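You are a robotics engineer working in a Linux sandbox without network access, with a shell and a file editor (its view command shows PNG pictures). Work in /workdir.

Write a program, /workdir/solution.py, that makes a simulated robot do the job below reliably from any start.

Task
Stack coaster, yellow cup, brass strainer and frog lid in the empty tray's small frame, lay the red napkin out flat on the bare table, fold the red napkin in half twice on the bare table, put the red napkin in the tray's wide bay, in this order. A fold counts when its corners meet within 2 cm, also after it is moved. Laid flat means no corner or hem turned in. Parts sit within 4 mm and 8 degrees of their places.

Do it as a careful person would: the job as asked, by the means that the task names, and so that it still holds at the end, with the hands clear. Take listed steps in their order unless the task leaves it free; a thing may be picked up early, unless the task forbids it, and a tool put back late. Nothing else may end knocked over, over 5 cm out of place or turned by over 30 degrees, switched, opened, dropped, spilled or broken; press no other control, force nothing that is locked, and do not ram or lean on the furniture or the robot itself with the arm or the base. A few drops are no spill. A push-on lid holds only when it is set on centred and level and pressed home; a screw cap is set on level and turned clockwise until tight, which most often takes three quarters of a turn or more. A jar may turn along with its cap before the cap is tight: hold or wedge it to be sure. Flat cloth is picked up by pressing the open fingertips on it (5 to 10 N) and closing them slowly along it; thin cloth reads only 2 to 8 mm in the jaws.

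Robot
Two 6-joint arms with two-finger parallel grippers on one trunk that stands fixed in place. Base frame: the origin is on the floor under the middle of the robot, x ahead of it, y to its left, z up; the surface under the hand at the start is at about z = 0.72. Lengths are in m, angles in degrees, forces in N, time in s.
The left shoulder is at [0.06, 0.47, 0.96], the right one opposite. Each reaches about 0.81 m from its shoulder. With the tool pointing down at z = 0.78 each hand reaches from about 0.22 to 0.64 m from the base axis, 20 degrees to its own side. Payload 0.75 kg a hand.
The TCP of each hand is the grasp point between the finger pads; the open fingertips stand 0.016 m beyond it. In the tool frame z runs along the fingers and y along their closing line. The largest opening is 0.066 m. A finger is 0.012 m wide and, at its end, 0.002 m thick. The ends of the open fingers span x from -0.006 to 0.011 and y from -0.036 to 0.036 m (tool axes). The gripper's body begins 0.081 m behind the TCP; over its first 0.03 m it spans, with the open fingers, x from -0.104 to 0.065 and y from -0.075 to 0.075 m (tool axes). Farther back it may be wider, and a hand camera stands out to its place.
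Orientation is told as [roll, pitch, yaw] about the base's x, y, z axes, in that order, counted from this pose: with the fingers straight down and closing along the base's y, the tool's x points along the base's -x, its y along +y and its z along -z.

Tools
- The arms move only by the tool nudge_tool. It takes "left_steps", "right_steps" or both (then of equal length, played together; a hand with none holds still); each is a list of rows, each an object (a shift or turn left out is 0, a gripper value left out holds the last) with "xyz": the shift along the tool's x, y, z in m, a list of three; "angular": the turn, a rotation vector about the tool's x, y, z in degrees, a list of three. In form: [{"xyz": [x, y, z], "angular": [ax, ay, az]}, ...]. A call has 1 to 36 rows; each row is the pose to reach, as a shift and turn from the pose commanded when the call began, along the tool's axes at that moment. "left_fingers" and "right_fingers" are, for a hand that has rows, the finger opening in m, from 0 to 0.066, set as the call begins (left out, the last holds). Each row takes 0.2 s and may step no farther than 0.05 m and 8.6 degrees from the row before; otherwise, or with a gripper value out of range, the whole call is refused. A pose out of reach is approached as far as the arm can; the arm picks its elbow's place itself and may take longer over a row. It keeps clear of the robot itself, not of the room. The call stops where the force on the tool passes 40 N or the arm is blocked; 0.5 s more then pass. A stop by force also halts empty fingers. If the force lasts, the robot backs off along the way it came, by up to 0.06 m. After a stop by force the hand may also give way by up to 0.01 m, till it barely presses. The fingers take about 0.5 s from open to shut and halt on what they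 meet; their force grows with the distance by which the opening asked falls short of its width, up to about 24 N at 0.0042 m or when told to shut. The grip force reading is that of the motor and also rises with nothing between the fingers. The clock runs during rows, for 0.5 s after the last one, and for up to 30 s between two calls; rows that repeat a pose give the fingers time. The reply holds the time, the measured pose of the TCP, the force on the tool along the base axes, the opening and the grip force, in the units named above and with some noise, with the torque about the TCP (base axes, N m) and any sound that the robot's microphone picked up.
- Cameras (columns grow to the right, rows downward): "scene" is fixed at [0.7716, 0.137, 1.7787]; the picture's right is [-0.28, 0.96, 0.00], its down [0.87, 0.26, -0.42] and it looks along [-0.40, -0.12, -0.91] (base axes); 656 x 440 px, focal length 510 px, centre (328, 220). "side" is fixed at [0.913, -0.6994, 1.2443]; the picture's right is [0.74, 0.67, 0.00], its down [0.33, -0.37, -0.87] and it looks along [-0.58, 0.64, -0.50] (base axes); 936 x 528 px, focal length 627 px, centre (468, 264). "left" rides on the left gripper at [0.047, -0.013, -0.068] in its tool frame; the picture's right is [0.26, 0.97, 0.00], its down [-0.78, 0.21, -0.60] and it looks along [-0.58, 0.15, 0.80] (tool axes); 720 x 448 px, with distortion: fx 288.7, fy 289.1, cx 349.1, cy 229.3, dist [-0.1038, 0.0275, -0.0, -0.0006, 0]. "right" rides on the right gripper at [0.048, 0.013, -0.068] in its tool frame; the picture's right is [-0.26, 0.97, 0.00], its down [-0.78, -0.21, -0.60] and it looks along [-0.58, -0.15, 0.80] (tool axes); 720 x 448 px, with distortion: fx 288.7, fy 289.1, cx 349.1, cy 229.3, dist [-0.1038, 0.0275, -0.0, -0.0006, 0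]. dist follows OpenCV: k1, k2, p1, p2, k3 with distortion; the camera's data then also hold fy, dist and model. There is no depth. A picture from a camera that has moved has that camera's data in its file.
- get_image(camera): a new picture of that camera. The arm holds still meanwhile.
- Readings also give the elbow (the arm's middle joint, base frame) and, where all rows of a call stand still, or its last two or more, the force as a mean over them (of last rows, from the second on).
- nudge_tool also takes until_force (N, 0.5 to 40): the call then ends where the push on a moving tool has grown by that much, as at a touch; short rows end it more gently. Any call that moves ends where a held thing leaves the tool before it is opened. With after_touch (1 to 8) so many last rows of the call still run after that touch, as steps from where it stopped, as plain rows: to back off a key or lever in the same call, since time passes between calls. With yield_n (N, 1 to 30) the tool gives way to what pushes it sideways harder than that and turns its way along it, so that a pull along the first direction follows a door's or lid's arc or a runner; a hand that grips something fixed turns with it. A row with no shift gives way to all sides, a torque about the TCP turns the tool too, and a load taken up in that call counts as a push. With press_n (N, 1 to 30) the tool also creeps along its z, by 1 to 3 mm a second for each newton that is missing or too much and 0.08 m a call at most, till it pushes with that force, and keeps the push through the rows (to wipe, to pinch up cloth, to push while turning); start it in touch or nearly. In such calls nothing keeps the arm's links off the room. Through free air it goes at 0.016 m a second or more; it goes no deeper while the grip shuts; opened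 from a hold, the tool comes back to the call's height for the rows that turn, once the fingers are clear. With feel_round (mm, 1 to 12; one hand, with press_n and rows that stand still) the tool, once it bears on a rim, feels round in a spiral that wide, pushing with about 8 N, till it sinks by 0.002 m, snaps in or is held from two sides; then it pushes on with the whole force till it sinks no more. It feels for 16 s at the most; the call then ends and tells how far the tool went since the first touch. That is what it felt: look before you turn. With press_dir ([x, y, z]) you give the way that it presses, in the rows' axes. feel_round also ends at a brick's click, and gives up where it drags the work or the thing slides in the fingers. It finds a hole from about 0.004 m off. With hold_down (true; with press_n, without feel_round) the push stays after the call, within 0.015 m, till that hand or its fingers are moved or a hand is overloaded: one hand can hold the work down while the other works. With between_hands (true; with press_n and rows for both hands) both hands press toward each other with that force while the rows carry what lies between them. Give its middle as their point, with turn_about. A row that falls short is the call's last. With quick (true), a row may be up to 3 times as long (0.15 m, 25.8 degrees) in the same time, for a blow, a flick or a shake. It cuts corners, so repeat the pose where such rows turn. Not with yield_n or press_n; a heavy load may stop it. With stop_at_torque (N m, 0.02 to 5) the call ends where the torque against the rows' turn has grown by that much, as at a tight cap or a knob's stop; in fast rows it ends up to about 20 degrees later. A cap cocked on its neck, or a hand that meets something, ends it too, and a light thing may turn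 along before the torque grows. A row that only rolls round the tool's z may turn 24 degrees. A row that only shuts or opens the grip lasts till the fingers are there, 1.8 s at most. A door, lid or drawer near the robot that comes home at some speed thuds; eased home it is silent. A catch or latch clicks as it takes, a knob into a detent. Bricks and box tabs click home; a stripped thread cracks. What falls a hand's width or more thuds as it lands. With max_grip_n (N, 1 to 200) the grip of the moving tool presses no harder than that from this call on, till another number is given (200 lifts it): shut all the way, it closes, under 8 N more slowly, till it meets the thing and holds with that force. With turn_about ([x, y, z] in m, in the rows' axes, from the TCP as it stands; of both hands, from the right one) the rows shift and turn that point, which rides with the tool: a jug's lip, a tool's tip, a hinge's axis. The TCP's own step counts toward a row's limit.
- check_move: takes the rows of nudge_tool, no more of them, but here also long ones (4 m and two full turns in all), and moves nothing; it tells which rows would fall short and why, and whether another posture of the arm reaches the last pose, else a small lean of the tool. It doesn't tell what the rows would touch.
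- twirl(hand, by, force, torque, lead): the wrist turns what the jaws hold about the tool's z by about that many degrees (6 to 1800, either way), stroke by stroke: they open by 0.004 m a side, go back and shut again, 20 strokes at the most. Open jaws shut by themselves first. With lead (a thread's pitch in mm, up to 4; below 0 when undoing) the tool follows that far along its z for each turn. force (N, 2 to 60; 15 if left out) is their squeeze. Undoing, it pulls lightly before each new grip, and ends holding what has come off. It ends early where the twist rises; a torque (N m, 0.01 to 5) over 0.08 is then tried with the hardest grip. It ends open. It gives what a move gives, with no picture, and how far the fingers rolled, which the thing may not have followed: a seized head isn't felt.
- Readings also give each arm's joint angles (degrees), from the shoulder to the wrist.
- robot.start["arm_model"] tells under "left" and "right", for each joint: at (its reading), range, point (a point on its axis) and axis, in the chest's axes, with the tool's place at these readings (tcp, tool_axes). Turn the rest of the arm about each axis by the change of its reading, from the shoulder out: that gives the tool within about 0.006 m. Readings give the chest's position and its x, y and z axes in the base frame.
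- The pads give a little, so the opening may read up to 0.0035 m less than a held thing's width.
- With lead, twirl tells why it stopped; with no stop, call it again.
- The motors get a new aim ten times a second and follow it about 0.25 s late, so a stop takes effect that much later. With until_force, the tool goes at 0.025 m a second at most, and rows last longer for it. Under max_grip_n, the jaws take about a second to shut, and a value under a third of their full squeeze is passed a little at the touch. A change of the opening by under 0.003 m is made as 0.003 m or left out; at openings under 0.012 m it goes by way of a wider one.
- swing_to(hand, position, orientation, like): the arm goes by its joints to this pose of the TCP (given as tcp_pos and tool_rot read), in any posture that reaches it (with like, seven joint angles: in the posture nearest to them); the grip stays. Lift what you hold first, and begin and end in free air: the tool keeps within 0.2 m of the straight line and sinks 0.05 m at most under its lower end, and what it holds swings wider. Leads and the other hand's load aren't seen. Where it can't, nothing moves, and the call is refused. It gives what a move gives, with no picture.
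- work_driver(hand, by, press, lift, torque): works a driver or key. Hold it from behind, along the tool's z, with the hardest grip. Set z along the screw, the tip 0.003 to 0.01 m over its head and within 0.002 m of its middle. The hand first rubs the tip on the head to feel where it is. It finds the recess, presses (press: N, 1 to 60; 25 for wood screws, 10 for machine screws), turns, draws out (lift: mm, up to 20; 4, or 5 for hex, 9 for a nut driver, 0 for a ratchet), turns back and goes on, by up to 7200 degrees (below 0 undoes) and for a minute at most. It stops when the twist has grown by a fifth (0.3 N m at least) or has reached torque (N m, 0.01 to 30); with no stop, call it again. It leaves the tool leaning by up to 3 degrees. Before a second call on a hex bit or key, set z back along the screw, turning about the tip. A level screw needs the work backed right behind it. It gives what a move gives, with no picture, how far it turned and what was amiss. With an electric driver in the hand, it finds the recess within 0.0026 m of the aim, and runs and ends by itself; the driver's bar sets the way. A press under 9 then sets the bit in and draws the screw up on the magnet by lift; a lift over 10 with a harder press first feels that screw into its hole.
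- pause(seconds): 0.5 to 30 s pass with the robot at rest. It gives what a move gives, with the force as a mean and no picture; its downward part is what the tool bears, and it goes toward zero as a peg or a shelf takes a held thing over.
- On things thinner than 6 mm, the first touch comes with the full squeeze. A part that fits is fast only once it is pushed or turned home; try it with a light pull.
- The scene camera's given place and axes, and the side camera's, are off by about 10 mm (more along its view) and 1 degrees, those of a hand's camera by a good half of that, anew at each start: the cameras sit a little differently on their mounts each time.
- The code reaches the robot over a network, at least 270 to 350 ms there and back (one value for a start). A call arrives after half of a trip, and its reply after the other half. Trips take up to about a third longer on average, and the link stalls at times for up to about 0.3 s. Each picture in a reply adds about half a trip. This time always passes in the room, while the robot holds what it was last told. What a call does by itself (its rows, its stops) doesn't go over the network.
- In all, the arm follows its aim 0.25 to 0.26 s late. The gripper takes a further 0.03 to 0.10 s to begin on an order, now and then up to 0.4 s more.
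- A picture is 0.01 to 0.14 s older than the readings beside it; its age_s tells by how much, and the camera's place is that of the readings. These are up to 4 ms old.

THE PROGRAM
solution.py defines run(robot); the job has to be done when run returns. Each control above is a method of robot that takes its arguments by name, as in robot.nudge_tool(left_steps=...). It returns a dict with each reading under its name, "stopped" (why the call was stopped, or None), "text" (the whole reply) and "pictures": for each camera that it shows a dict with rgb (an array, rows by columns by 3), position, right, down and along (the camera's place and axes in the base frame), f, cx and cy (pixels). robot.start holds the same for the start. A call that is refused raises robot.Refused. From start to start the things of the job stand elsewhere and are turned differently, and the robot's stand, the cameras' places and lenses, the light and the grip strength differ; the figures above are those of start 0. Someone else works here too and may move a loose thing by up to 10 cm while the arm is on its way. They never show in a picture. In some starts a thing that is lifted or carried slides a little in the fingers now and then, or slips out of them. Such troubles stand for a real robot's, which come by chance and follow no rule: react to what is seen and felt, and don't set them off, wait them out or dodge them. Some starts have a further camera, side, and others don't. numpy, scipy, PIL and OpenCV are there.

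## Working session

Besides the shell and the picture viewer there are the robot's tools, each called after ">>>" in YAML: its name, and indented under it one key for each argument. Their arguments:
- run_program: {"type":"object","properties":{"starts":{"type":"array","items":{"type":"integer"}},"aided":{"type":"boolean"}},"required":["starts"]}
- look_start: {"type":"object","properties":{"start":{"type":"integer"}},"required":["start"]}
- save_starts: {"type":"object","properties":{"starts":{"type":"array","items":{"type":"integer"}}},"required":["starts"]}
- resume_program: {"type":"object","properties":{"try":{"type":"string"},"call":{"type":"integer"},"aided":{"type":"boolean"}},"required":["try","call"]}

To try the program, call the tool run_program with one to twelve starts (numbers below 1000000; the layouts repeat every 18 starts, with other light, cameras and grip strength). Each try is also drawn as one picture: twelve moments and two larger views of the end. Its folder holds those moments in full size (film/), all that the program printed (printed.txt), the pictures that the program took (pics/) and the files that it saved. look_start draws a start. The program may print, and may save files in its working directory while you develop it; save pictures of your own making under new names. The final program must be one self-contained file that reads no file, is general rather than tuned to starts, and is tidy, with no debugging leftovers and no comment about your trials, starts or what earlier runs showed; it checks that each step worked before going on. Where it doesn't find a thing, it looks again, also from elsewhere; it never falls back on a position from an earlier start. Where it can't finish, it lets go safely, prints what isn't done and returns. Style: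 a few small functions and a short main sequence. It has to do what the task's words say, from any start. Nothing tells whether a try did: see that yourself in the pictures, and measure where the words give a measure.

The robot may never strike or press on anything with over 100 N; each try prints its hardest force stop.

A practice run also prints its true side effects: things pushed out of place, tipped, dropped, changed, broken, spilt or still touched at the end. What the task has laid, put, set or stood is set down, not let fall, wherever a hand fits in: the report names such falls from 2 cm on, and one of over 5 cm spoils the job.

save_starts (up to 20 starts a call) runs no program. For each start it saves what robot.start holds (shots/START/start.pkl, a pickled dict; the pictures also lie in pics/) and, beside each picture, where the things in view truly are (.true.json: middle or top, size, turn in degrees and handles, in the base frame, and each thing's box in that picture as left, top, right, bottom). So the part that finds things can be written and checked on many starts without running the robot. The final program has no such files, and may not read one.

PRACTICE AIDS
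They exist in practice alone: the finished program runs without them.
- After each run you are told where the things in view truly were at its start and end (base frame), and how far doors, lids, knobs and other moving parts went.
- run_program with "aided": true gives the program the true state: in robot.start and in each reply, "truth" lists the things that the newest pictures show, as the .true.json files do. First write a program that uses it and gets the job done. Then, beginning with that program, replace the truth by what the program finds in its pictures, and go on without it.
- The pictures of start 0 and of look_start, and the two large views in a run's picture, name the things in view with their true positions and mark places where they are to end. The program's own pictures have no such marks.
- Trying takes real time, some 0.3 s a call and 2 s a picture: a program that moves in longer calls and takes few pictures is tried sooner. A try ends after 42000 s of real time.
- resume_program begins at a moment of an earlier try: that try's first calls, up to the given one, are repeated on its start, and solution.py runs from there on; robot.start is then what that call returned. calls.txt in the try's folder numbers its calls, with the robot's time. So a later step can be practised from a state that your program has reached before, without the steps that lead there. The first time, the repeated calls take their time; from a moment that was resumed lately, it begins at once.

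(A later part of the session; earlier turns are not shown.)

```bash
cd /workdir && cat src/a_base.py src/b1_room.py src/b2_robot.py
```

```text
"""Stacks a guest tea set in its tray, then lays out, folds and stows the napkin.

The scene camera finds things and checks each step; the hand cameras calibrate the arms
and measure close up. A hand's pose is that of the point between its fingertips.
Lengths are in metres and angles in degrees unless a comment says otherwise.
"""
import copy

import cv2
import numpy as np
from scipy import ndimage
from scipy.optimize import least_squares
from scipy.spatial.transform import Rotation

TABLE = 0.72                 # height of the table top
TIP = 0.016                  # fingertips beyond the TCP
OPEN = 0.066                 # largest finger opening
UP = np.array([0.0, 0.0, 1.0])


class Trouble(Exception):
    """A step that could not be done."""


# ---------------------------------------------------------------- geometry

def turn(vector):
    """Rotation matrix of a rotation vector in radians."""
    return cv2.Rodrigues(np.asarray(vector, float))[0]


def frame(rotation=np.eye(3), position=(0, 0, 0)):
    pose = np.eye(4)
    pose[:3, :3], pose[:3, 3] = rotation, position
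    return pose


def level(position, yaw=0.0):
    return frame(turn(UP * np.radians(yaw)), position)


def hand_pose(tip, yaw=0.0, lean=0.0):
    """Fingers down, closing across the heading yaw and leaning toward it."""
    return level(tip, yaw) @ frame(turn([0, -np.radians(lean), 0]) @ np.diag([-1.0, 1, -1]))


def aimed(target, yaw, lean, away):
    """A hand pose at a distance from the target, which then shows clear of the fingers in its camera."""
    return hand_pose(target, yaw, lean) @ frame(position=[0.3 * away - 0.014, 0, -away])


def shifted(pose, by):
    return frame(position=by) @ pose


def nudged(pose, change):
    """The pose after a shift and a turn (radians) about its own origin."""
    return frame(turn(change[3:]) @ pose[:3, :3], pose[:3, 3] + change[:3])


def apply(pose, points):
    return np.asarray(points) @ pose[:3, :3].T + pose[:3, 3]


def gap(a, b):
    """Shift and rotation vector (radians) from pose a to pose b, in base axes."""
    return b[:3, 3] - a[:3, 3], Rotation.from_matrix(b[:3, :3] @ a[:3, :3].T).as_rotvec()


def between(a, b, share):
    shift, spin = gap(a, b)
    return frame(turn(spin * share) @ a[:3, :3], a[:3, 3] + shift * share)


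def norm(v):
    return np.linalg.norm(v, axis=-1)


def dot(a, b):
    return np.sum(a * b, axis=-1)


def unit(v):
    return v / (norm(v)[..., None] + 1e-12)


def heading(v):
    return np.degrees(np.arctan2(v[1], v[0]))


def toward(yaw):
    return np.array([np.cos(np.radians(yaw)), np.sin(np.radians(yaw)), 0.0])


def wrap(angle, period=360):
    return (angle + period / 2) % period - period / 2


def at_height(point, height):
    return np.array([point[0], point[1], TABLE + height])


# ---------------------------------------------------------------- keeping clear

def hand_balls():
    """Balls that enclose a hand, fingers first: x, y, z and radius in its frame, and the side it opens to."""
    fingers = [(0, side * r / 2, -back, r, side) for back, r in ((.03, .009), (.055, .015), (.08, .021))
               for side in (-1, 1)]
    rail = [(x, y, -.11, .017, 0) for x in (-.015, .015) for y in (-.06, -.03, 0, .03, .06)]
    camera = [(x, y, -.093, .016, 0) for x in (.04, .053) for y in (-.012, .012)]
    rest = [(-.05, 0, -.125, .025, 0), (-.085, 0, -.125, .028, 0), (-.085, 0, -.15, .025, 0),
            (0, 0, -.15, .04, 0), (0, 0, -.19, .04, 0)]
    return np.array(fingers + rail + camera + rest)


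class Room:
    """What the arms must keep clear of, and how far poses fail to."""

    BALLS = hand_balls()
    RADII = np.r_[BALLS[:, 3], [.04] * 5]
    MARGIN = 0.007

    def __init__(self):
        self.boxes, self.edge = {}, None
        self.put("platform", [-.04, 0, .81], [.218, .62, .05])

    def put(self, name, middle, half, yaw=0.0):
        self.boxes[name] = (level(middle, yaw), np.array(half))

    def top_near(self, point, radius):
        """The height of the tallest thing on the table within a radius of a point."""
        return max([TABLE] + [pose[2, 3] + half[2] for pose, half in self.boxes.values() if norm(
            np.maximum(np.abs((point - pose[:3, 3]) @ pose[:3, :2]) - half[:2], 0)) <= radius])

    def bare(self, points, margin):
        """Whether all points lie on the bare table, with a margin to its edge and to the things on it."""
        return all(point[0] > self.edge + margin and self.top_near(point, margin) == TABLE for point in points)

    def arm_strain(self, arm, poses, width):
        """For a stack of poses: the centres of the arm's balls, and by how much each limit is passed."""
        elbow, wrist, angles = arm.posture(poses)
        local = self.BALLS[:, :3] + np.outer(self.BALLS[:, 4], [0, width / 2, 0])
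        hand = np.einsum("nij,kj->nki", poses[:, :3, :3], local) + poses[:, None, :3, 3]
        balls = np.hstack([hand, wrist[:, None] + (elbow - wrist)[:, None] * np.linspace(0, 1, 5)[:, None]])
        span = norm(wrist - arm.shoulder)[:, None]
        down, aside = angles[:, 1:2] * np.cos(np.radians(angles[:, :1])), angles[:, 1:2] * np.sin(np.radians(angles[:, :1]))
        over = [span - 0.57, 0.2 - span, (np.abs(angles[:, 1:]) - [118, 162]) / 500, (29 - down - np.hypot(aside, 10)) / 500,
                (TABLE + self.MARGIN + self.RADII - balls[..., 2])[:, 6:]]
        for pose, half in self.boxes.values():
            beyond = np.abs((balls - pose[:3, 3]) @ pose[:3, :3]) - half
            over.append(self.RADII + self.MARGIN - norm(np.maximum(beyond, 0)) - np.minimum(beyond.max(-1), 0))
        return balls, np.hstack(over)

    def strain(self, poses, widths):
        """By how much each limit is passed, for stacks of poses of one or both arms."""
        parts = [self.arm_strain(arm, poses[arm], widths[arm]) for arm in poses]
        over = [part[1] for part in parts]
        if len(parts) == 2:
            apart = norm(parts[0][0][:, :, None] - parts[1][0][:, None]) - self.RADII - self.RADII[:, None]
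            over.append(1.5 * self.MARGIN - apart.min(-1))
        return np.maximum(np.hstack(over), 0)

    def ease(self, goals, widths, give, change=None):
        """Poses near the goals that pass no limit, the change that leads to them and the strain left.

        give tells, for each arm that may yield, how readily it does: the shift, then the turns
        about its heading, its closing line and the vertical.
        """
        scale = np.concatenate([np.r_[[g[0]] * 3, np.radians(g[1:])] for g in give.values()])
        last = np.zeros(len(scale)) if change is None else change
        change, probes = last, np.vstack([np.zeros(len(scale)), np.eye(len(scale)) * 0.01])

        def varied(changes):
            poses = {arm: np.repeat(goal[None], len(changes), 0) for arm, goal in goals.items()}
            for arm, part in zip(give, np.split(changes * scale, len(give), 1)):
                axes = level([0, 0, 0], heading(goals[arm][:3, 1]) - 90)[:3, :3]
                tilt, spin = (Rotation.from_rotvec(part[:, 3:] * share @ axes.T) for share in ([1, 1, 0], [0, 0, 1]))
                poses[arm][:, :3, :3] = (spin * tilt).as_matrix() @ goals[arm][:3, :3]
                poses[arm][:, :3, 3] += part[:, :3]
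            return poses

        for count in range(30):
            over = self.strain(varied(change + probes), widths) / 0.001
            slope = (over[1:] - over[0]) / 0.01
            step = np.linalg.solve(slope @ slope.T + np.eye(len(scale)), -slope @ over[0] - change + 0.5 * last)
            if norm(step) < 0.01:
                break
            change = change + step / max(1, norm(step) / (0.5 * 0.85 ** count))
        poses = varied(change[None])
        return {arm: poses[arm][0] for arm in give}, change, self.strain(poses, widths).max()


# ---------------------------------------------------------------- the robot

# How readily a hand yields, as Room.ease takes it.
FREE = (0.01, 15, 15, 15)    # empty, in the air
HELD = (0, 15, 20, 15)       # with cloth in its fingers
LEVEL = (0, 0, 15, 4)        # both fingertips at one height


class Arm:
    """Kinematics of one arm, with its lag and the errors that its readings do not show."""

    JOINTS = [0, 1, 3, 4, 5, 6]
    # Spread of the errors: joint zeros (radians), base shift, camera shift and turn.
    SPREAD = np.array([.012, .008, .008, .04, .04, .05] + [.006] * 3 + [.004] * 3 + [.008] * 3)
    # How far friction lets each joint trail its command.
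    PLAY = np.radians([.15, .65, .42, .1, .12, .1])

    def __init__(self, side, start):
        model, chest = start["arm_model"][side], np.array(start["chest position"])
        self.side = side
        self.zero = np.radians(model["at"])[self.JOINTS]
        self.limits = np.radians(model["range"])[self.JOINTS]
        self.points = np.array(model["point"])[self.JOINTS] + chest
        self.axes = unit(np.array(model["axis"])[self.JOINTS])
        tool = Rotation.from_matrix(np.array(model["tool_axes"]).T).as_matrix()
        self.tool = frame(tool, model["tcp"] + chest) @ frame(position=UP * TIP)
        self.shoulder = self.points[1]
        self.error, self.wood = np.zeros(len(self.SPREAD)), None
        self.floor = 0.0             # how high the fingertips seem to be when they touch the table
        self.note(start)
        self.play = np.zeros(6)
        self.take_stock()

    def note(self, reply):
        angles = Rotation.from_euler("xyz", reply[self.side + "_tool_rot"], degrees=True)
        tcp = frame(angles.as_matrix() @ np.diag([-1.0, 1, -1]), reply[self.side + "_tcp_pos"])
        self.read = tcp @ frame(position=UP * TIP)
        self.joints = self.solve(self.read, np.radians(reply[self.side + "_joint angles"])[self.JOINTS])[0]
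        self.width = reply[self.side + "_grip_width"]

    def take_stock(self):
        """Counts what the hand has missed so far as done, so that the next move makes up for it."""
        self.sent = self.chain(self.joints + self.play)[0]

    def chain(self, joints):
        """The hand's pose, and a point and the axis of each joint."""
        pose, points, axes = np.eye(4), [], []
        for point, axis, angle in zip(self.points, self.axes, joints - self.zero):
            points.append(apply(pose, point))
            axes.append(pose[:3, :3] @ axis)
            spin = turn(axis * angle)
            pose = pose @ frame(spin, point - spin @ point)
        return pose @ self.tool, np.array(points), np.array(axes)

    def solve(self, pose, joints):
        """Joint angles near the given ones for a pose, and how far they miss it."""
        for _ in range(25):
            now, points, axes = self.chain(joints)
            miss = np.concatenate(gap(now, pose))
            if norm(miss) < 2e-5:
                break
            slope = np.hstack([np.cross(axes, now[:3, 3] - points), axes]).T
            step = slope.T @ np.linalg.solve(slope @ slope.T + 1e-4 * np.eye(6), miss)
            joints = np.clip(joints + step / max(1, 2 * norm(step)), *self.limits.T)
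        return joints, norm(miss)

    def posture(self, poses):
        """For a stack of hand poses: elbows, wrists, and the wrist's swing, bend and roll in degrees."""
        fingers = poses[:, :3, 2]
        wrist = poses[:, :3, 3] - 0.216 * fingers
        span = norm(wrist - self.shoulder)[:, None]
        out = (wrist - self.shoulder) / span
        hinge = unit(np.cross(UP, out))
        along = (span ** 2 + 0.306 ** 2 - 0.3 ** 2) / (2 * span)
        elbow = self.shoulder + out * along + np.cross(out, hinge) * np.sqrt(np.maximum(0.306 ** 2 - along ** 2, 0))
        fore = unit(wrist - elbow)
        axis = unit(np.cross(fore, fingers))
        swing = np.arctan2(dot(np.cross(hinge, axis), fore), dot(hinge, axis))
        roll = np.arctan2(dot(np.cross(axis, poses[:, :3, 1]), fingers), dot(axis, poses[:, :3, 1]))
        return elbow, wrist, np.degrees([swing, np.arccos(np.clip(dot(fore, fingers), -1, 1)), roll]).T

    def halfway(self, a, b):
        """A pose between two, on the way round that the wrist can roll."""
        outward = np.array([heading(pose[:3, 3] - self.shoulder) for pose in (a, b)])
        first, last = outward + wrap([heading(pose[:3, 1]) - 90 for pose in (a, b)] - outward)
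        half = np.r_[0, 0, 0, UP * np.radians(last - first) / 2]
        return between(nudged(a, half), nudged(b, -half), 0.5)

    def true_pose(self, joints, error):
        return shifted(self.chain(joints + error[:6])[0], error[6:9])

    @property
    def pose(self):
        return self.true_pose(self.joints, self.error)

    @property
    def tip(self):
        return self.pose[:3, 3]

    def pressing(self, force):
        """The options that make a call press straight down."""
        return {"press_n": force, "press_dir": (-self.pose[2, :3]).tolist()}

    def outline(self):
        """Centres and radii of balls that cover the whole arm."""
        elbow, wrist, _ = self.posture(self.pose[None])
        links = np.vstack([np.linspace(wrist[0], elbow[0], 12), np.linspace(elbow[0], self.shoulder, 10)])
        hand = Room.BALLS[:, :3] + np.outer(Room.BALLS[:, 4], [0, self.width / 2, 0])
        tips = [(0, side * self.width / 2, -back) for side in (-1, 1) for back in (.005, .017, .042)]
        return (np.vstack([apply(self.pose, np.vstack([hand, tips])), links]),
                np.r_[Room.BALLS[:, 3], [.005, .007, .012] * 2, [.03] * 12, [.045] * 10])

    def lead(self, poses):
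        """Commands that take the hand truly through the poses, each with the joints' share of play."""
        joints, anchor, play, last, out = self.joints, self.joints, self.play, self.sent, []
        for pose in poses:
            joints = self.solve(shifted(pose, -self.error[6:9]), joints + self.error[:6])[0] - self.error[:6]
            moved = np.abs(joints - anchor) > 0.001
            play = np.where(moved, self.PLAY * np.sign(joints - anchor), play)
            anchor = np.where(moved, joints, anchor)
            command = self.chain(anchor + play)[0]
            shift, spin = gap(last, command)
            last = between(last, command, 1 / max(1, norm(shift) / 0.046, norm(spin) / 0.11))
            out.append((last, play))
        return out

    def row(self, command):
        """The step from the last command to this one, as nudge_tool takes it."""
        step = frame(position=UP * TIP) @ np.linalg.inv(self.sent) @ command @ frame(position=-UP * TIP)
        return {"xyz": step[:3, 3].tolist(),
                "angular": Rotation.from_matrix(step[:3, :3]).as_rotvec(degrees=True).tolist()}


class Rig:
    """Both arms and the cameras."""

    def __init__(self, robot):
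        self.robot = robot
        self.left, self.right = Arm("left", robot.start), Arm("right", robot.start)
        self.arms = (self.left, self.right)
        self.room, self.stand = Room(), Stand()

    def look(self, arm=None):
        """A new picture from a hand's camera, or else from the scene camera."""
        mount = arm or self.stand
        picture = self.robot.get_image(camera=mount.side)["pictures"][mount.side]
        return View(picture, mount, [other for other in self.arms if other is not arm])

    def ease(self, stations, give, grip=None, alone=False):
        """The stations, changed so as to keep clear and in reach, and the worst strain that is left."""
        eased, change, worst = [], None, 0.0
        widths = {arm: arm.width if grip is None or arm not in stations[0] else grip for arm in self.arms}
        for goals in stations:
            others = {} if alone else now(self.arms)
            poses, change, strain = self.room.ease({**others, **goals}, widths, {arm: give for arm in goals}, change)
            eased.append(poses)
            worst = max(worst, strain)
        return eased, worst

    def steer(self, *stations, give=HELD, **options):
        """A move on which the hands turn aside as far as they must, and pass by a station that stops them."""
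        way = fill([now(stations[0]), *stations], 0.04, 12)
        way, strain = self.ease(way, give, options.get("grip"))
        if strain > Room.MARGIN:
            raise Trouble("no clear way for the arms")
        for attempt in range(3):
            if self.move(*way, **options):
                return True
            reached = np.argmin([sum(norm(arm.tip - goal[:3, 3]) for arm, goal in goals.items()) for goals in way])
            way = way[reached + 2:] or way[-1:]
        return False

    def travel(self, goals, over=0.13, give=FREE, speed=0.17, **options):
        """Takes the hands up to a height over the table, across and down to their goals."""
        def raised(pose):
            return shifted(pose, UP * max(0, TABLE + over - pose[2, 3]))

        first, last = ({arm: raised(poses[arm]) for arm in goals} for poses in (now(goals), goals))
        halfway = {arm: arm.halfway(first[arm], last[arm]) for arm in goals}
        return self.steer(first, halfway, last, goals, give=give, speed=speed, **options)

    def move(self, *stations, speed=0.14, grip=None, free=True, **options):
        """Takes the hands through stations, each a pose for every moving arm. True unless stopped.

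        What a free move misses, the next one makes up for; not so where a touch may hold it back.
        """
        arms = list(stations[0])
        dense = fill([now(arms), *stations], 0.2 * speed, 5.0)
        plans = {arm: arm.lead([station[arm] for station in dense]) for arm in arms}
        for first in range(0, len(dense), 27):
            part = {arm: plan[first:first + 27] for arm, plan in plans.items()}
            if not self.send({arm: [arm.row(pose) for pose, _ in plan] for arm, plan in part.items()}, grip, options):
                return False
            for arm, plan in part.items():
                arm.sent, arm.play = plan[-1]
        for arm in arms:
            if free:
                arm.take_stock()
        return True

    def send(self, rows, grip, options):
        call = dict(options)
        for arm in rows:
            call[arm.side + "_steps"] = rows[arm]
            if grip is not None:
                call[arm.side + "_fingers"] = float(grip)
        try:
            reply = self.robot.nudge_tool(**call)
        except self.robot.Refused as refusal:
            raise Trouble(f"a move was refused ({refusal})")
        short = bool(reply["stopped"]) or "out of reach" in reply["text"]
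        for arm in self.arms:
            arm.note(reply)
            if arm in rows and (short or "press_n" in options):
                arm.take_stock()
        return not short

    def lower(self, goals, hover=0.005, within=0.0012, point=(0, 0, 0)):
        """Stops over the goals to correct what a point of the hand misses, then goes down. False if held up."""
        def off(arm):
            return norm(apply(arm.pose - goals[arm], point)[:2]) > within

        if not self.move(lifted(goals, hover), speed=0.045):
            return False
        for _ in range(4):
            if arms := list(filter(off, goals)):
                self.move({arm: shifted(goals[arm], UP * (arm.tip[2] - goals[arm][2, 3] - .0005)) for arm in arms})
        return self.move(goals, speed=0.02, free=False) and all(arm.tip[2] < goals[arm][2, 3] + .004 for arm in goals)

    def stay(self, arms, rows=1, grip=None, **options):
        self.send({arm: [{"xyz": [0, 0, 0]}] * rows for arm in arms}, grip, options)

    def press(self, arm, force, rows, grip=None, **options):
        self.stay([arm], rows, grip, **arm.pressing(force), **options)


def now(arms):
    return {arm: arm.pose for arm in arms}


def lifted(poses, height):
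    return {arm: shifted(pose, UP * height) for arm, pose in poses.items()}


def fill(stations, shift, spin):
    """The stations after the first, with more between them so that no step exceeds shift or spin."""
    dense = []
    for last, goals in zip(stations, stations[1:]):
        gaps = [gap(last[arm], goals[arm]) for arm in goals]
        count = max(1, int(np.ceil(max(max(norm(s) / shift, np.degrees(norm(r)) / spin) for s, r in gaps))))
        dense += [{arm: between(last[arm], goals[arm], (k + 1) / count) for arm in goals} for k in range(count)]
    return dense
```

```bash
cd /workdir && cat src/f_cloth.py src/g_lay.py
```

```text
# ---------------------------------------------------------------- seeing and gripping the napkin

SIDE = 0.268                 # length of a hem as it lies
HOLD = 0.121                 # half the distance between two hands that hold a hem by its corners


class Outline:
    """The napkin's outline in a square area of a picture, taken to lie at a height over the table."""

    def __init__(self, view, middle, half, height=0.003):
        cell = max(0.0007, half / 280)
        points = grid(middle[:2] - half, middle[:2] + half, cell, height)
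        tints, seen = view.from_above(points)
        red = ndimage.binary_opening(seen & (tints[..., 0] - tints[..., 1] > .4))
        rims = cv2.findContours(red.astype(np.uint8), cv2.RETR_EXTERNAL, cv2.CHAIN_APPROX_NONE)[0]
        rim = max(rims, key=cv2.contourArea, default=np.zeros((1, 1, 2), np.int32))
        column, row = rim[:, 0].T
        run = np.r_[0, np.cumsum(norm(np.diff(points[row, column], axis=0)))]
        even = np.searchsorted(run, np.arange(0, run[-1] + 1e-6, 0.001)).clip(0, len(run) - 1)
        self.rim = points[row, column][even]
        self.real = ndimage.binary_erosion(seen, iterations=4)[row, column][even]
        self.area = cv2.contourArea(rim) * cell ** 2
        self.middle = points[cv2.fillPoly(np.zeros(red.shape, np.uint8), [rim], 1) > 0].mean(0)

    def tips(self, span=22, widest=125):
        """Its corners, each a point and the heading into the cloth, as judged over span mm of rim."""
        back, ahead = (unit(np.roll(self.rim, step, 0) - self.rim) for step in (span, -span))
        sharp = np.where(np.cross(ahead, back)[:, 2] > 0, dot(back, ahead), -1)
        peaks = (sharp == ndimage.maximum_filter1d(sharp, 2 * span, mode="wrap")) & (sharp > np.cos(np.radians(widest)))
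        found = []
        for index in np.flatnonzero(peaks & ndimage.minimum_filter1d(self.real, span, mode="wrap")):
            near, inward = np.take(self.rim, index + np.arange(-6, 7), 0, mode="wrap"), back[index] + ahead[index]
            found.append((near[np.argmin(near @ inward)], heading(inward)))
        return found

    def tip_near(self, point, within, **options):
        """The corner that is nearest to a point, or None."""
        near = [tip for tip in self.tips(**options) if norm((tip[0] - point)[:2]) < within]
        return min(near, key=lambda tip: norm((tip[0] - point)[:2]), default=None)

    def corners(self, yaw):
        """Its outermost points near left, near right, far right and far left, as seen along a heading."""
        return np.array([self.rim[np.argmax(self.rim @ toward(yaw + 135 + 90 * k))] for k in range(4)])


def overview(rig, height=0.003):
    """The napkin's outline in the scene picture."""
    return Outline(look_over(rig), np.array([rig.room.edge + .2, TRAY.place[1] - .3]), 0.5, height)


def pinch_pose(tip, inward, bite, yaw, lean):
    """The fingertips on the table either side of a corner, reaching in from its tip as far as the bite."""
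    pose = hand_pose([0, 0, 0], yaw, lean)
    end = apply(pose, np.outer(np.linspace(-.006, .011, 18), [1, 0, 0]))
    low = end[:, 2].min()
    return shifted(pose, at_height(tip + toward(inward) * (bite - max(end[end[:, 2] < low + .003] @ toward(inward))), -low))


def stance(rig, arm, tip, inward, width=0.05, bite=0.023, lean=10, outward=False):
    """What the easiest pinch of a corner costs, and its pose as a function of the corner's place."""
    options = [(2 * abs(turn_) + abs(tilt - lean), inward + 180 * outward + turn_, tilt)
               for turn_ in range(-30, 31, 5) for tilt in range(-20, 51, 5)]
    poses = np.array([pinch_pose(tip, inward, bite, yaw, tilt) for _, yaw, tilt in options])
    over = rig.room.arm_strain(arm, poses, width)[1].max(1)
    brink = poses[:, 0, 3] - np.abs(poses[:, 0, 1]) * width / 2 < rig.room.edge
    costs = np.array([cost for cost, *_ in options]) + 3000 * np.maximum(over + .003, 0) + NO_WAY * (brink | (over > .005))
    return costs.min(), lambda place: pinch_pose(place, inward, bite, *options[costs.argmin()][1:])


def has_cloth(*arms):
    return all(.0006 < arm.width < .012 for arm in arms)


def close_ups(rig, corners, width):
    """Looks at a corner with each hand, and returns where they truly are; None if one is not there."""
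    rig.travel({arm: aimed(at_height(tip, 0), yaw, -5, .08) for arm, (tip, yaw) in corners.items()}, over=.1, grip=width)
    found = {arm: Outline(rig.look(arm), tip, .07).tip_near(tip, .03) for arm, (tip, _) in corners.items()}
    return found if all(found.values()) else None


def sweep(rig, goals, width):
    """Sets the open fingertips on the table and shuts them on the cloth between them."""
    rig.steer(lifted(goals, .03), give=(0.003, 10, 10, 5), grip=width, max_grip_n=200)
    rig.lower(goals, hover=.014, within=.002)
    for arm in goals:
        rig.press(arm, 6, 3)
        arm.floor = np.clip(arm.tip[2] - goals[arm][2, 3] + .001, -.005, .002)
        for force in (6, 4, 3):
            if arm.width > .012:
                rig.press(arm, force, 2, grip=0)
    return has_cloth(*goals)


def pinch_corners(rig, corners):
    """Takes a corner of a single layer in each hand."""
    found = close_ups(rig, {arm: (tip, heading(stance(rig, arm, tip, inward)[1](tip)[:3, 1]) - 90)
                            for arm, (tip, inward) in corners.items()}, 0.05)
    if found is None:
        return False
    plans = {arm: stance(rig, arm, found[arm][0], corners[arm][1]) for arm in found}
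    return all(cost < NO_WAY for cost, _ in plans.values()) and sweep(
        rig, {arm: pose(found[arm][0]) for arm, (_, pose) in plans.items()}, 0.05)


def let_go(rig, arms, width=0.045):
    rig.stay(arms, grip=width)
    rig.steer(lifted(now(arms), .05), give=FREE, speed=0.08)


def hem(rig, middle, yaw, ahead, height, lean=10, half=HOLD):
    """Both hands holding a hem across a heading, ahead of a point and at a height."""
    return {arm: hand_pose(at_height(middle + toward(yaw) * ahead + toward(yaw + 90) * half * sign, height + arm.floor),
                           yaw - 45 * sign, lean) for arm, sign in zip(rig.arms, (1, -1))}


# ---------------------------------------------------------------- laying the napkin out

def lay_site(room):
    """Where the middle of the flat napkin's near hem is to lie."""
    x = max(room.edge + .03, .29)
    free = [y for y in np.arange(DISH.place[1], TRAY.place[1], .005)
            if room.bare([at_height([x + ahead, y], 0) for ahead in np.arange(0, SIDE, .02)], 0.005)]
    margin = min(SIDE / 2 + .05, (free[-1] - free[0]) / 2)
    return at_height([x, np.clip(0, free[0] + margin, free[-1] - margin)], 0)


def take_wad(rig, arm, wad, yaw):
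    """Pinches a wad of the heaped napkin lightly, at about this heading."""
    options = [(abs(turn_) + lean, hand_pose(wad, yaw + turn_, lean)) for turn_ in range(-70, 71, 10) for lean in range(0, 41, 5)]
    over = rig.room.arm_strain(arm, np.array([pose for _, pose in options]), .06)[1].max(1)
    goal = options[np.argmin([cost for cost, _ in options] + 1e4 * np.maximum(over + .008, 0))][1]
    rig.travel({arm: shifted(goal, UP * .07)}, grip=.06, max_grip_n=12)
    if rig.room.top_near(wad, 0) > TABLE and not still_there(DISH, rig.look(arm)):
        return False
    rig.lower({arm: goal}, hover=.035, within=.002)
    rig.press(arm, 6, 3)
    rig.press(arm, 6, 1, grip=0)
    return arm.width > .002


def draw_out(rig, site):
    """Draws the napkin low out of the dish and away from the robot, so that two corners trail flat behind."""
    arm, yaw = rig.right, DISH.yaw + 90
    if take_wad(rig, arm, at_height(overview(rig, .02).middle + toward(yaw - 10) * .043, .008), yaw):
        far = min(site[0] + .17, .52)
        reach = arm.shoulder[1] + np.sqrt(.69 ** 2 - (far - arm.shoulder[0]) ** 2)
        y = min(TRAY.place[1] - .225, reach, max(DISH.place[1] + .31, site[0] - .31))
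        start, bend, end = arm.tip, at_height([site[0] + .075, y], .065), at_height([far, y], .05)
        turned_by = heading(arm.pose[:3, 1]) - 90 - yaw
        way = [(at_height(start, .07), yaw), (at_height(.6 * start + .4 * bend, .08), 95), (bend - [0, .04, 0], 88),
               (bend + [.025, -.01, 0], 70), (end, 50), (at_height(end, .015), 50)]
        rig.steer(*[{arm: hand_pose(tip, heading_ + turned_by, 10)} for tip, heading_ in way], speed=0.1, free=False)
    let_go(rig, [arm])


def flat_corners(outline):
    """The napkin's corners if it lies flat, with each of them sharp; else None."""
    corners = outline.corners(wrap(cv2.minAreaRect(outline.rim[:, :2].astype(np.float32))[2], 90))
    sides, diagonals = (norm(corners - np.roll(corners, step, 0)) for step in (1, 2))
    sharp = all(outline.tip_near(corner, .008, span=16, widest=115) for corner in corners)
    return corners if sharp and sides.min() > .24 and diagonals.min() > .355 and outline.area > .064 else None


def right_corner(rig, outline):
    """The corner for the right hand: on the bare table, in its reach and farthest to the near right. Or None."""
    tips = [tip for tip in outline.tips(widest=110) if rig.room.bare([tip[0]], .012) and stance(rig, rig.right, *tip)[0] < NO_WAY]
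    return max(tips, key=lambda tip: tip[0] @ toward(-98), default=None)


def take_in_turn(rig, outline, corner):
    """Pinches the right corner, pulls the near hem straight by it, and pinches the corner at the hem's other end."""
    left, right = rig.arms
    other = outline.rim[np.argmax(outline.rim @ toward(heading(corner[0] - outline.middle) - 85))]
    if not pinch_corners(rig, {right: corner}):
        return False
    way = min(heading(right.tip - other), -55)
    goal = at_height(other + toward(way) * max(norm(right.tip - other), .25), .025)
    goal[2] += rig.room.top_near(goal, .05) - TABLE
    rig.steer(lifted(now([right]), goal[2] - right.tip[2]), {right: hand_pose(goal, way + 135, 10)}, speed=0.08)
    corner = Outline(rig.look(), other, .12).tip_near(other, .06)
    return bool(corner) and pinch_corners(rig, {left: (corner[0], heading(right.tip - corner[0]) + 45)}) and has_cloth(right)


def spread(rig, site):
    """Lifts the napkin by the two held corners and lays it down from its far hem to the site."""
    far = min(.345, .675 - site[0])
    rig.steer(lifted(now(rig.arms), .04), speed=0.08)
    rig.steer(hem(rig, site, 0, .08, .15), hem(rig, site, 0, .2, .31, 35), hem(rig, site, 0, far, .30, 55),
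              give=(0.003, 15, 20, 15), free=False)
    rig.steer(*[hem(rig, site, 0, *station) for station in ((far - .005, .245, 55), (.205, .21, 35), (.125, .16, 20),
                                                            (.055, .08), (.012, .025))],
              give=(0.002, 15, 20, 15), speed=0.1, free=False)
    rig.steer(hem(rig, site, 0, .002, .006), speed=0.06, free=False)


def trails_flat(rig, site):
    """Whether the napkin lies stretched out beyond the hands, with both far corners sharp."""
    outline = Outline(rig.look(), site + [SIDE / 2, 0, 0], .22)
    far = [outline.tip_near(site + [.25, side * SIDE / 2, 0], .05, span=16, widest=115) for side in (1, -1)]
    return all(far) and norm(far[0][0] - far[1][0]) > .25 and all(
        norm(tip - arm.tip) > .236 for (tip, _), arm in zip(far, rig.arms))


def lay_out(rig):
    """Lays the napkin out flat and returns its corners."""
    for attempt in range(5):
        outline = overview(rig)
        if flat_corners(outline) is not None:
            return flat_corners(outline)
        corner = norm((outline.middle - DISH.place)[:2]) > .08 and right_corner(rig, outline)
        if not corner:
            draw_out(rig, lay_site(rig.room))
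            continue
        site = lay_site(rig.room)
        for _ in range(3 * take_in_turn(rig, outline, corner)):
            spread(rig, site)
            if not has_cloth(*rig.arms) or trails_flat(rig, site):
                break
        let_go(rig, rig.arms)
    raise Trouble("the napkin does not lie flat")
```

```bash
cd /workdir && cat src/h_fold.py; cat dev/x11.py dev/log1.py
```

```text
# ---------------------------------------------------------------- folding the napkin
P = {}


class Strip:
    """A frame along the open edge of the once folded napkin, from near to far; mirrored if side is -1."""

    def __init__(self, origin, yaw, side):
        self.origin, self.yaw, self.side = at_height(origin, 0), yaw, side
        self.along, self.across = toward(yaw), toward(self.heading(90))

    def heading(self, yaw):
        return self.yaw + self.side * yaw

    def at(self, along, across, height=0.0):
        return self.origin + self.along * along + self.across * across + UP * height

    def arms(self, rig):
        """The arm on the open side and the arm on the crease's side."""
        return rig.arms[::self.side]

    def local(self, points):
        return (points - self.origin) @ np.c_[self.along, self.across]


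def plan_strip(rig):
    """The place for the first fold from which the hands reach all further steps most easily."""
    def cost(strip):
        opener, creaser = strip.arms(rig)
        reaches = [(opener, .255, -.15, .63, .75), (opener, .255, -.014, .55, .71), (opener, .134, .08, .47, .58),
                   (creaser, .014, .055, .63, .765), (creaser, .014, -.014, .55, .71), (creaser, .134, -.226, .47, .58)]
        return sum((max(0, norm((strip.at(along, across) - arm.shoulder)[:2]) - easy) / (hard - easy)) ** 3
                   for arm, along, across, easy, hard in reaches) + (strip.yaw / 150) ** 2 - strip.side / 15

    def fits(strip):
        edges = [[strip.at(along, across) for along in np.linspace(0, SIDE, 9)] for across in (0, -.126, .055)]
        tops = [rig.room.top_near(point, margin) for edge, margin in zip(edges, (.035, .043, .005)) for point in edge]
        return (min(edges[0][0][0], edges[1][0][0]) > max(rig.room.edge + .018, .265) and max(tops) == TABLE
                and middle_grips(rig, strip, np.array(edges)[:2, 3:6:2])[1] < .0005)

    strips = [Strip([x, y], yaw, side) for x in rig.room.edge + np.arange(.02, .11, .01) for yaw in range(-30, 31, 5)
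              for y in np.arange(DISH.place[1] + .1, TRAY.place[1] - .16, .01) for side in (1, -1)]
    strip = next(filter(fits, sorted(strips, key=cost)), None)
    if strip is None:
        raise Trouble("no room on the table to fold the napkin")
    return strip


def hang_and_land(rig, start, strip):
    """Lifts the held hem, turns it to the strip and draws the napkin's lower half onto the table there."""
    middle, yaw = strip.at(SIDE / 2, 0), strip.heading(-90)
    first, last = start + [.05, 0, 0], middle - toward(yaw) * .06
    turning = [hem(rig, first + (last - first) * [share, share ** 2, 0], yaw * share, 0, .29)
               for share in np.linspace(1 / 6, 1, 6)]
    rig.steer(lifted(now(rig.arms), .04), hem(rig, start, 0, .03, .18), *turning, give=(0.002, 15, 20, 15), free=False)
    rig.steer(hem(rig, middle, yaw, -.055, .27, half=HOLD + P.get('pull', .007)), give=(0.001, 15, 20, 15), speed=0.05, free=False)
    half = norm(rig.left.tip - rig.right.tip) / 2 - P.get('slack', 0)
    rig.steer(*[hem(rig, middle, yaw, *station, half) for station in ((-.05, .245, 10), (0, .22, 10), (.07, .195, -20))],
              give=(0.001, 15, 20, 15), speed=0.1)
    return half


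def lower_corners(rig, guesses, within):
    """The corners that lie on the table under the hands, each from the nearest camera that shows it."""
    views, found = [rig.look(arm) for arm in (*rig.arms, None)], []
    for guess in guesses:
        tips = (Outline(view, guess, within + .03, .002).tip_near(guess, within, span=16, widest=115)
                for view in sorted(views, key=lambda view: norm(view.pose[:3, 3] - guess)))
        found.append(next(filter(None, tips), [guess])[0])
    return np.array(found)


def fold_once(rig, corners):
    """Folds the flat napkin in half and returns the strip's frame."""
    strip, yaw = plan_strip(rig), heading(corners[0] - corners[1]) - 90
    if not pinch_corners(rig, {rig.left: (corners[0], yaw - 45), rig.right: (corners[1], yaw + 45)}):
        return None
    half = hang_and_land(rig, corners[:2].mean(0), strip)
    ends = [strip.at(SIDE, 0), strip.origin][::strip.side]
    for within, way in ((.06, [(.09, .18, 0), (.153, .097, 10), (.133, .105, 10)]), (.06, [(.093, .095, 0), (.05, .068, -15)]),
                        (.025, [(.031, .043, 0), (P.get('s1', .012), P.get('z1', .014), 10)])):
        ends = lower_corners(rig, ends, within)
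        rig.steer(*[hem(rig, ends.mean(0), heading(ends[0] - ends[1]) - 90, *station, half) for station in way],
                  give=(.006 * (within > .05), 15, 20, 15), speed=within + .01)
    let_go(rig, rig.arms)
    far, near = ends[::strip.side]
    return Strip(near, heading(far - near), strip.side)


def long_side(rig, strip, sign, along):
    """The rim of the open side (sign 1) or of the crease (-1) in the strip's frame, as the hand on that side sees it."""
    arm = strip.arms(rig)[sign < 0]
    park(rig, [strip.arms(rig)[sign > 0]])
    rig.travel({arm: aimed(strip.at(along, sign * .055 - .065), strip.heading(-90 * sign), 0, .09)}, over=.07, grip=.06)
    outline = Outline(rig.look(arm), strip.at(along, -.065), .12, .0035 - .0015 * sign)
    rim = strip.local(outline.rim[outline.real])
    return rim[sign * (rim[:, 1] + .065) > .025]


def rim_points(strip, rim, middle, spread):
    """Two points on a long side's rim, this far either way from a place along it."""
    near = rim[np.abs(rim[:, 0] - middle) < spread + .008]
    if len(near) < 40:
        raise Trouble("the folded napkin is not where it was laid")
    line = np.polyfit(*near.T, 1)
    return np.array([strip.at(along, np.polyval(line, along), .002) for along in (middle - spread, middle + spread)])


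def middle_of(rig, strip, sign):
    """Two points on the rim of a long side, evenly about its middle."""
    near, far, between_ = (long_side(rig, strip, sign, along) for along in (.015, SIDE - .015, SIDE / 2))
    ends = [max(rim, key=lambda point: point @ [way, .3 * sign], default=[0])[0] for rim, way in ((near, -1), (far, 1))]
    HAS.setdefault('ends', []).append(mm(ends))
    return rim_points(strip, between_, np.mean(ends) + P.get('mid', .008), .027)


def rim_pose(strip, sign, points, inset, lean):
    """A hand that leans in over a long side, with the lowest corners of its fingertips just inside two points."""
    inward = heading(points[1] - points[0]) - 90 * sign * strip.side
    return hand_pose(points.mean(0) + toward(inward) * inset, inward, lean) @ frame(position=[-.011, 0, 0])


def press_crease(rig, strip, points):
    """Presses the strip's crease flat."""
    arm = strip.arms(rig)[1]
    for along in (0, -.09, .09):
        goal = {arm: rim_pose(strip, -1, points + unit(points[1] - points[0]) * along, .005, 15)}
        if rig.ease([goal, lifted(goal, .035)], LEVEL, .045)[1] > .002:
            continue
        rig.steer(lifted(goal, .035), give=LEVEL, grip=.045)
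        rig.steer(goal, give=LEVEL, speed=0.04, free=False)
        rig.press(arm, 10, 4)
        rig.steer(lifted(goal, .035))


def land(rig, arm, goal):
    """Presses the open fingertips on the cloth, again and again until they are centred on the goal."""
    aim = goal
    for attempt in range(4):
        rig.move(lifted({arm: aim}, .03))
        rig.move({arm: aim}, speed=0.04, free=False)
        rig.press(arm, P.get('f', 10), 3)
        miss = (arm.tip - goal[:3, 3]) * [1, 1, 0]
        if abs(miss @ goal[:3, 1]) < .0012 and norm(miss) < .003:
            break
        aim = shifted(aim, -miss)


def middle_grips(rig, strip, sides):
    """Both hands' poses at the ends of the strip's middle line, and their strain. Only well inside do hems come along."""
    poses = {arm: rim_pose(strip, sign, points, inset, 30)
             for arm, sign, points, inset in zip(strip.arms(rig), (1, -1), sides, (P.get('in', .022), P.get('inc', .008)))}
    (goals,), strain = rig.ease([poses], (0, 0, 15, 2), OPEN)
    return goals, strain


def pinch_middle(rig, strip, sides):
    """Pinches the strip's middle line at either end, so widely that both layers rise between the fingers."""
    opener, creaser = strip.arms(rig)
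    goals = middle_grips(rig, strip, sides)[0]
    rig.travel(lifted(goals, .04), over=.06, grip=.064, max_grip_n=200)
    for arm in goals:
        land(rig, arm, goals[arm])
    for width in (.04, .02):
        rig.stay(rig.arms, 2, grip=width, **opener.pressing(P.get('f', 10)))
    rig.stay(rig.arms, 1, grip=0, **(opener.pressing(6) if P.get('fin') else {}))
    return has_cloth(opener, creaser)


def lane(room, side):
    """The point where the second fold is laid down, after a draw toward the robot."""
    x = max(room.edge + .05, .31)
    free = [y for y in np.arange(-.2, .2, .005) if room.bare([at_height([x + ahead, y], 0) for ahead in (0, .1, .2)], .045)]
    return at_height([x, np.clip(.03 * (side < 0), free[0] + .06, free[-1] - .06)], 0)


def fold_again(rig, strip, sides=None):
    """Lifts the strip by its middle and draws it onto the table doubled. Returns the open corner."""
    if sides is None:
        press_crease(rig, strip, rim_points(strip, long_side(rig, strip, -1, SIDE / 2), SIDE / 2, .08))
        sides = [middle_of(rig, strip, sign) for sign in (-1, 1)][::-1]
        save(rig, 'once', strip=(strip.origin, strip.yaw, strip.side), sides=sides)
    if not pinch_middle(rig, strip, sides):
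        return None
    held, end = now(rig.arms), lane(rig.room, strip.side)
    line = rig.left.tip - rig.right.tip
    start = level(at_height(rig.right.tip + line / 2, 0), heading(line) - 90)

    def hands(ahead, height, tilt):
        moved = {arm: level(end + [ahead, 0, height]) @ np.linalg.inv(start) @ pose for arm, pose in held.items()}
        return {arm: nudged(pose, [0, 0, 0, 0, -np.radians(tilt), 0]) for arm, pose in moved.items()}

    rig.steer(lifted(held, .05), lifted(held, .14), speed=0.08)
    rig.steer(hands(.22, .15, 10), hands(.22, .125, 10), speed=0.1)
    rig.steer(hands(.165, .095, 10), hands(.11, .08, 15), hands(.055, .055, 20), hands(0, .02, 25), speed=0.06)
    rig.stay(rig.arms, grip=.025)
    rig.steer({arm: shifted(arm.pose, [-.005, 0, .03]) for arm in rig.arms}, speed=0.05)
    rig.steer(lifted(now(rig.arms), .05), give=FREE)
    return end + [.115, .07 * strip.side, 0]


def open_corner(rig, guess, outward):
    """Where the outermost hems at the folded napkin's open corner meet, as the left hand sees it."""
    rig.travel({rig.left: aimed(at_height(guess, 0), outward, -5, .09)}, over=.1, grip=.064)
    outline = Outline(rig.look(rig.left), guess, .08, .006)
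    rim = outline.rim[outline.real]
    if outline.area < .001:
        raise Trouble("the folded napkin is not where it was laid")
    rim = rim[norm(rim - rim[np.argmax(rim @ toward(outward))]) < .045]
    return at_height(sum(way * max(rim @ way) for way in (toward(outward + 45), toward(outward - 45))), 0)


def lift_packet(rig, guess, outward):
    """Gathers the four corners in the left hand and lifts the folded napkin by them."""
    arm, corner = rig.left, open_corner(rig, guess, outward)
    if not sweep(rig, {arm: stance(rig, arm, corner, outward + 180, .064, P.get('bite', .034), 0, True)[1](corner)}, .064):
        return False
    grip, inward = arm.pose, -toward(outward)
    rig.steer(*[{arm: shifted(grip, UP * rise + inward * back)} for rise, back in ((.04, 0), (.13, .03), (.22, .07))],
              free=False)
    return has_cloth(arm)


def lay_packet(rig, corner, yaw):
    """Draws the hanging napkin down along a heading, so that its open corner comes to lie at this point."""
    arm = rig.left

    def hand(back, height, lean):
        return {arm: hand_pose(corner - toward(yaw) * back + UP * height, yaw, lean)}

    rig.steer(hand(.21, .22, 0), free=False)
    rig.steer(hand(.2, .17, 0), hand(.16, .145, 15), hand(.095, .115, 15), hand(.033, .055, 25), speed=0.1, free=False)
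    rig.steer(hand(0, .012, 25), speed=0.05)
    held = has_cloth(arm)
    let_go(rig, [arm], .04)
    return held


def gather(rig, guess, outward):
    """Evens the folded napkin's corners: lifts it by them and lays it on the table again."""
    park(rig, [rig.right])
    return lift_packet(rig, guess, outward) and lay_packet(rig, at_height(guess, 0), outward)


def stow(rig, guess, outward):
    """Lays the folded napkin in the tray's wide bay."""
    corner, yaw = apply(TRAY.pose, [.066, -.022, .007]), TRAY.yaw - 45
    if not lift_packet(rig, guess, outward):
        return False
    rig.steer(lifted(now([rig.left]), .09), {rig.left: hand_pose(corner - toward(yaw) * .12 + UP * .31, yaw, 15)}, free=False)
    return lay_packet(rig, corner, yaw)
def variant(robot):
    r=np.random.default_rng(int(robot.start['pictures']['scene']['rgb'].sum())); return dict(fin=int(r.integers(2)))
def run(robot):
    global HOLD
    P.update(popq() if robot.start['t']>1 else {}); STOP=P.get('stop')
    if robot.start['t']<1: P.update(variant(robot)); log('RES P',P)
    R,rig,tag,X=begin(robot,P.get('force'))
    try:
        if tag is None:
            survey(rig)
            for p in PARTS: stack(rig,p)
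            park(rig); rig.look(); log('RES final',[trel(p)[:2] for p in PARTS]); tag='stacked'; save(rig,tag)
        if tag=='stacked' and STOP=='heap':
            draw_out(rig,lay_site(rig.room)); log('RES site',lay_site(rig.room),rig.room.edge,rig.right.tip); o=overview(rig); save(rig,'stacked'); return dump(R)
        if tag=='stacked' and STOP!=tag:
            X['corners']=lay_out(rig); tag='laid'; save(rig,tag,**X)
        if tag=='laid' and STOP!=tag:
            st=fold_once(rig,X['corners'])
            if st is None: raise Trouble('f1')
            X['strip']=(st.origin,st.yaw,st.side); tag='once'; save(rig,tag,**X)
        if tag=='once' and STOP!=tag:
            st=Strip(*X['strip']); X['far']=fold_again(rig,st,X.get('sides'))
            if X['far'] is None: raise Trouble('f2')
            tag='twice'; save(rig,tag,**X)
        if tag=='twice' and STOP!=tag:
            st=Strip(*X['strip'])
            if not gather(rig,X['far'],45*st.side): raise Trouble('gather')
            tag='even'; save(rig,tag,**X)
        if tag=='even' and STOP!=tag:
            st=Strip(*X['strip']); stow(rig,X['far'],45*st.side); save(rig,'stowed',**X)
    except Trouble as e: log('RES Trouble',e); tc()
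    except Exception: log('RES Error',traceback.format_exc()[-600:])
    dump(R)
def h_draw(r,rig,site): c=tc(); log('RES heap',mm(c-site),tn())
wrapfn('draw_out',h_draw)
def h_over(r,rig,h=None):
    c=tc(False); log('RES  overview area',round(r.area,4),tn())
wrapfn('overview',h_over)
def h_close(r,rig,corners,w):
    c=tc(False); log('RES  close',r and [(a.side[0],nearest(c,t[0]),mm(t[0]-c[nearest(c,t[0])]),round(t[1])) for a,t in r.items()])
wrapfn('close_ups',h_close)
def h_sweep(r,rig,goals,w):
    c=tc(); log('RES  sweep',r,[(a.side[0],a.width,show(g),mm(a.tip-g[:3,3]),[mm((p-a.tip)@a.pose[:3,:3]) for p in c if norm(p-a.tip)<.05]) for a,g in goals.items()])
wrapfn('sweep',h_sweep)
def h_spread(r,rig,site): c=tc(); log('RES spread',sides(c),tn())
wrapfn('spread',h_spread)
def h_trail(r,rig,site):
    o=Outline(rig.look(), site + [SIDE / 2, 0, 0], .22); f=[o.tip_near(site + [.25, side * SIDE / 2, 0], .05, span=16, widest=115) for side in (1, -1)]
    log('RES trails',r,all(f) and mm([norm(f[0][0]-f[1][0])]+[norm(t[0]-a.tip) for t,a in zip(f,rig.arms)]))
wrapfn('trails_flat',h_trail)
def h_lay(r,rig): c=tc(False); log('RES laid',mm(norm(r-np.roll(r,1,0))),mm(norm(r-np.roll(r,2,0))[:2]),'true',*sides(c),tn(),[mm(p-c[nearest(c,p)])[:2] for p in r])
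wrapfn('lay_out',h_lay)
def h_plan(r,rig): log('RES strip',r.origin[:2],r.yaw,r.side); HAS['strip']=r
wrapfn('plan_strip',h_plan)
def h_hang(r,rig,start,st): c=tc(); log('RES half',round(r,4),[a.width for a in rig.arms])
wrapfn('hang_and_land',h_hang)
def h_lower(r,rig,g,w):
    c=tc(False); st=HAS['strip']; log('RES lower',[(sloc(st,p-st.origin)[:2],sloc(st,p-c[nearest(c,p)])[:2],'SAME'*int(norm(p-q)<1e-9)) for p,q in zip(r,g)]); HAS['low']=[nearest(c,p) for p in r]
wrapfn('lower_corners',h_lower)
TOPS=[]
def top(view,st,h=.003):
    a,c=np.meshgrid(np.arange(-.03,.31,.0006),np.arange(.04,-.18,-.0006)); pts=st.origin+a[...,None]*st.along+c[...,None]*st.across+UP*h
    im=sample(view.rgb,view.project(pts)).copy()
    for x in np.arange(0,.3,.05): cv2.line(im,(int((x+.03)/.0006),0),(int((x+.03)/.0006),400),(0,255,0),1)
    for y in np.arange(0,-.16,-.05): cv2.line(im,(0,int((.04-y)/.0006)),(600,int((.04-y)/.0006)),(0,255,0),1)
    TOPS.append(im); cv2.imwrite(f'top{len(TOPS)}.png',im[...,::-1])
def order4(st,c):
    i=np.argsort(c@st.along); n=sorted(i[:2],key=lambda k:c[k,2]); f=sorted(i[2:],key=lambda k:c[k,2]); return [n[1],n[0],f[0],f[1]]
def rel(st,c,o): return [sloc(st,p-o) for p in c]
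def h_f1(r,rig,corners):
    if r is None: return log('RES F1 none')
    c=tc(); out=[]
    for b in HAS['low'][::-r.side]:
        t=min((i for i in range(4) if i not in HAS['low']),key=lambda i:norm(c[i]-c[b])); out.append((sloc(r,c[b]-r.origin),sloc(r,c[t]-c[b])))
    log('RES F1 (bottom, top-bottom) near',*out[0],'far',*out[1],round(r.yaw))
wrapfn('fold_once',h_f1)
def h_sides(r,rig,st,sign):
    c=tc(False); HAS.setdefault('o',order4(st,c)); log('RES side',sign,sloc(st,r.mean(0)-st.origin)[:2],HAS['ends'][-1],rel(st,c[HAS['o']],st.origin) if sign>0 else '')
wrapfn('middle_of',h_sides)
def h_mid(r,rig,st,sd): O,C=st.arms(rig); rig.look(O); c=tc(); HAS.setdefault('o',order4(st,c)); log('RES middle',r,O.width,C.width,sloc(st,O.tip-sd[0].mean(0)),sloc(st,C.tip-sd[1].mean(0)),rel(st,c[HAS['o']],O.tip))
wrapfn('pinch_middle',h_mid)
def h_f2(r,rig,st,sd=None):
    if r is None: return log('RES F2 none')
    c=tc(); fl=Strip([0,0],0,st.side); log('RES F2',wide(c),rel(fl,c[HAS['o']],at_height(c.mean(0),0)),sloc(fl,c.mean(0)-r))
    park(rig); top(rig.look(),Strip(c.mean(0)-[.2,0,0],0,st.side))
wrapfn('fold_again',h_f2)
def dg(c,o,yaw): return mm((c[HAS['o']]-o)@level([0,0,0],yaw)[:3,:3])
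def h_oc(r,rig,g,out): c=tc(False); log('RES  corner',mm(r-g)[:2],dg(c,r,out))
wrapfn('open_corner',h_oc)
def h_lp(r,rig,corner,yaw): c=tc(); log('RES PACKET',r,wide(c),dg(c,corner,yaw),tn())
wrapfn('lay_packet',h_lp)
def h_stow(r,rig,tip,out): park(rig); rig.look(); c=tc(); log('RES STOW',r,wide(c),mm(c[np.argsort(c[:,2])]-apply(TRAY.pose,[0,.044,0])))
wrapfn('stow',h_stow)

def DBG(rig,st,name):
    O,C=st.arms(rig); rig.look(O); c=tc(); HAS.setdefault('o',order4(st,c)); log('RES',name,O.width,C.width,sloc(st,O.tip-st.origin),sloc(st,C.tip-st.origin),rel(st,c[HAS['o']],st.origin))
```

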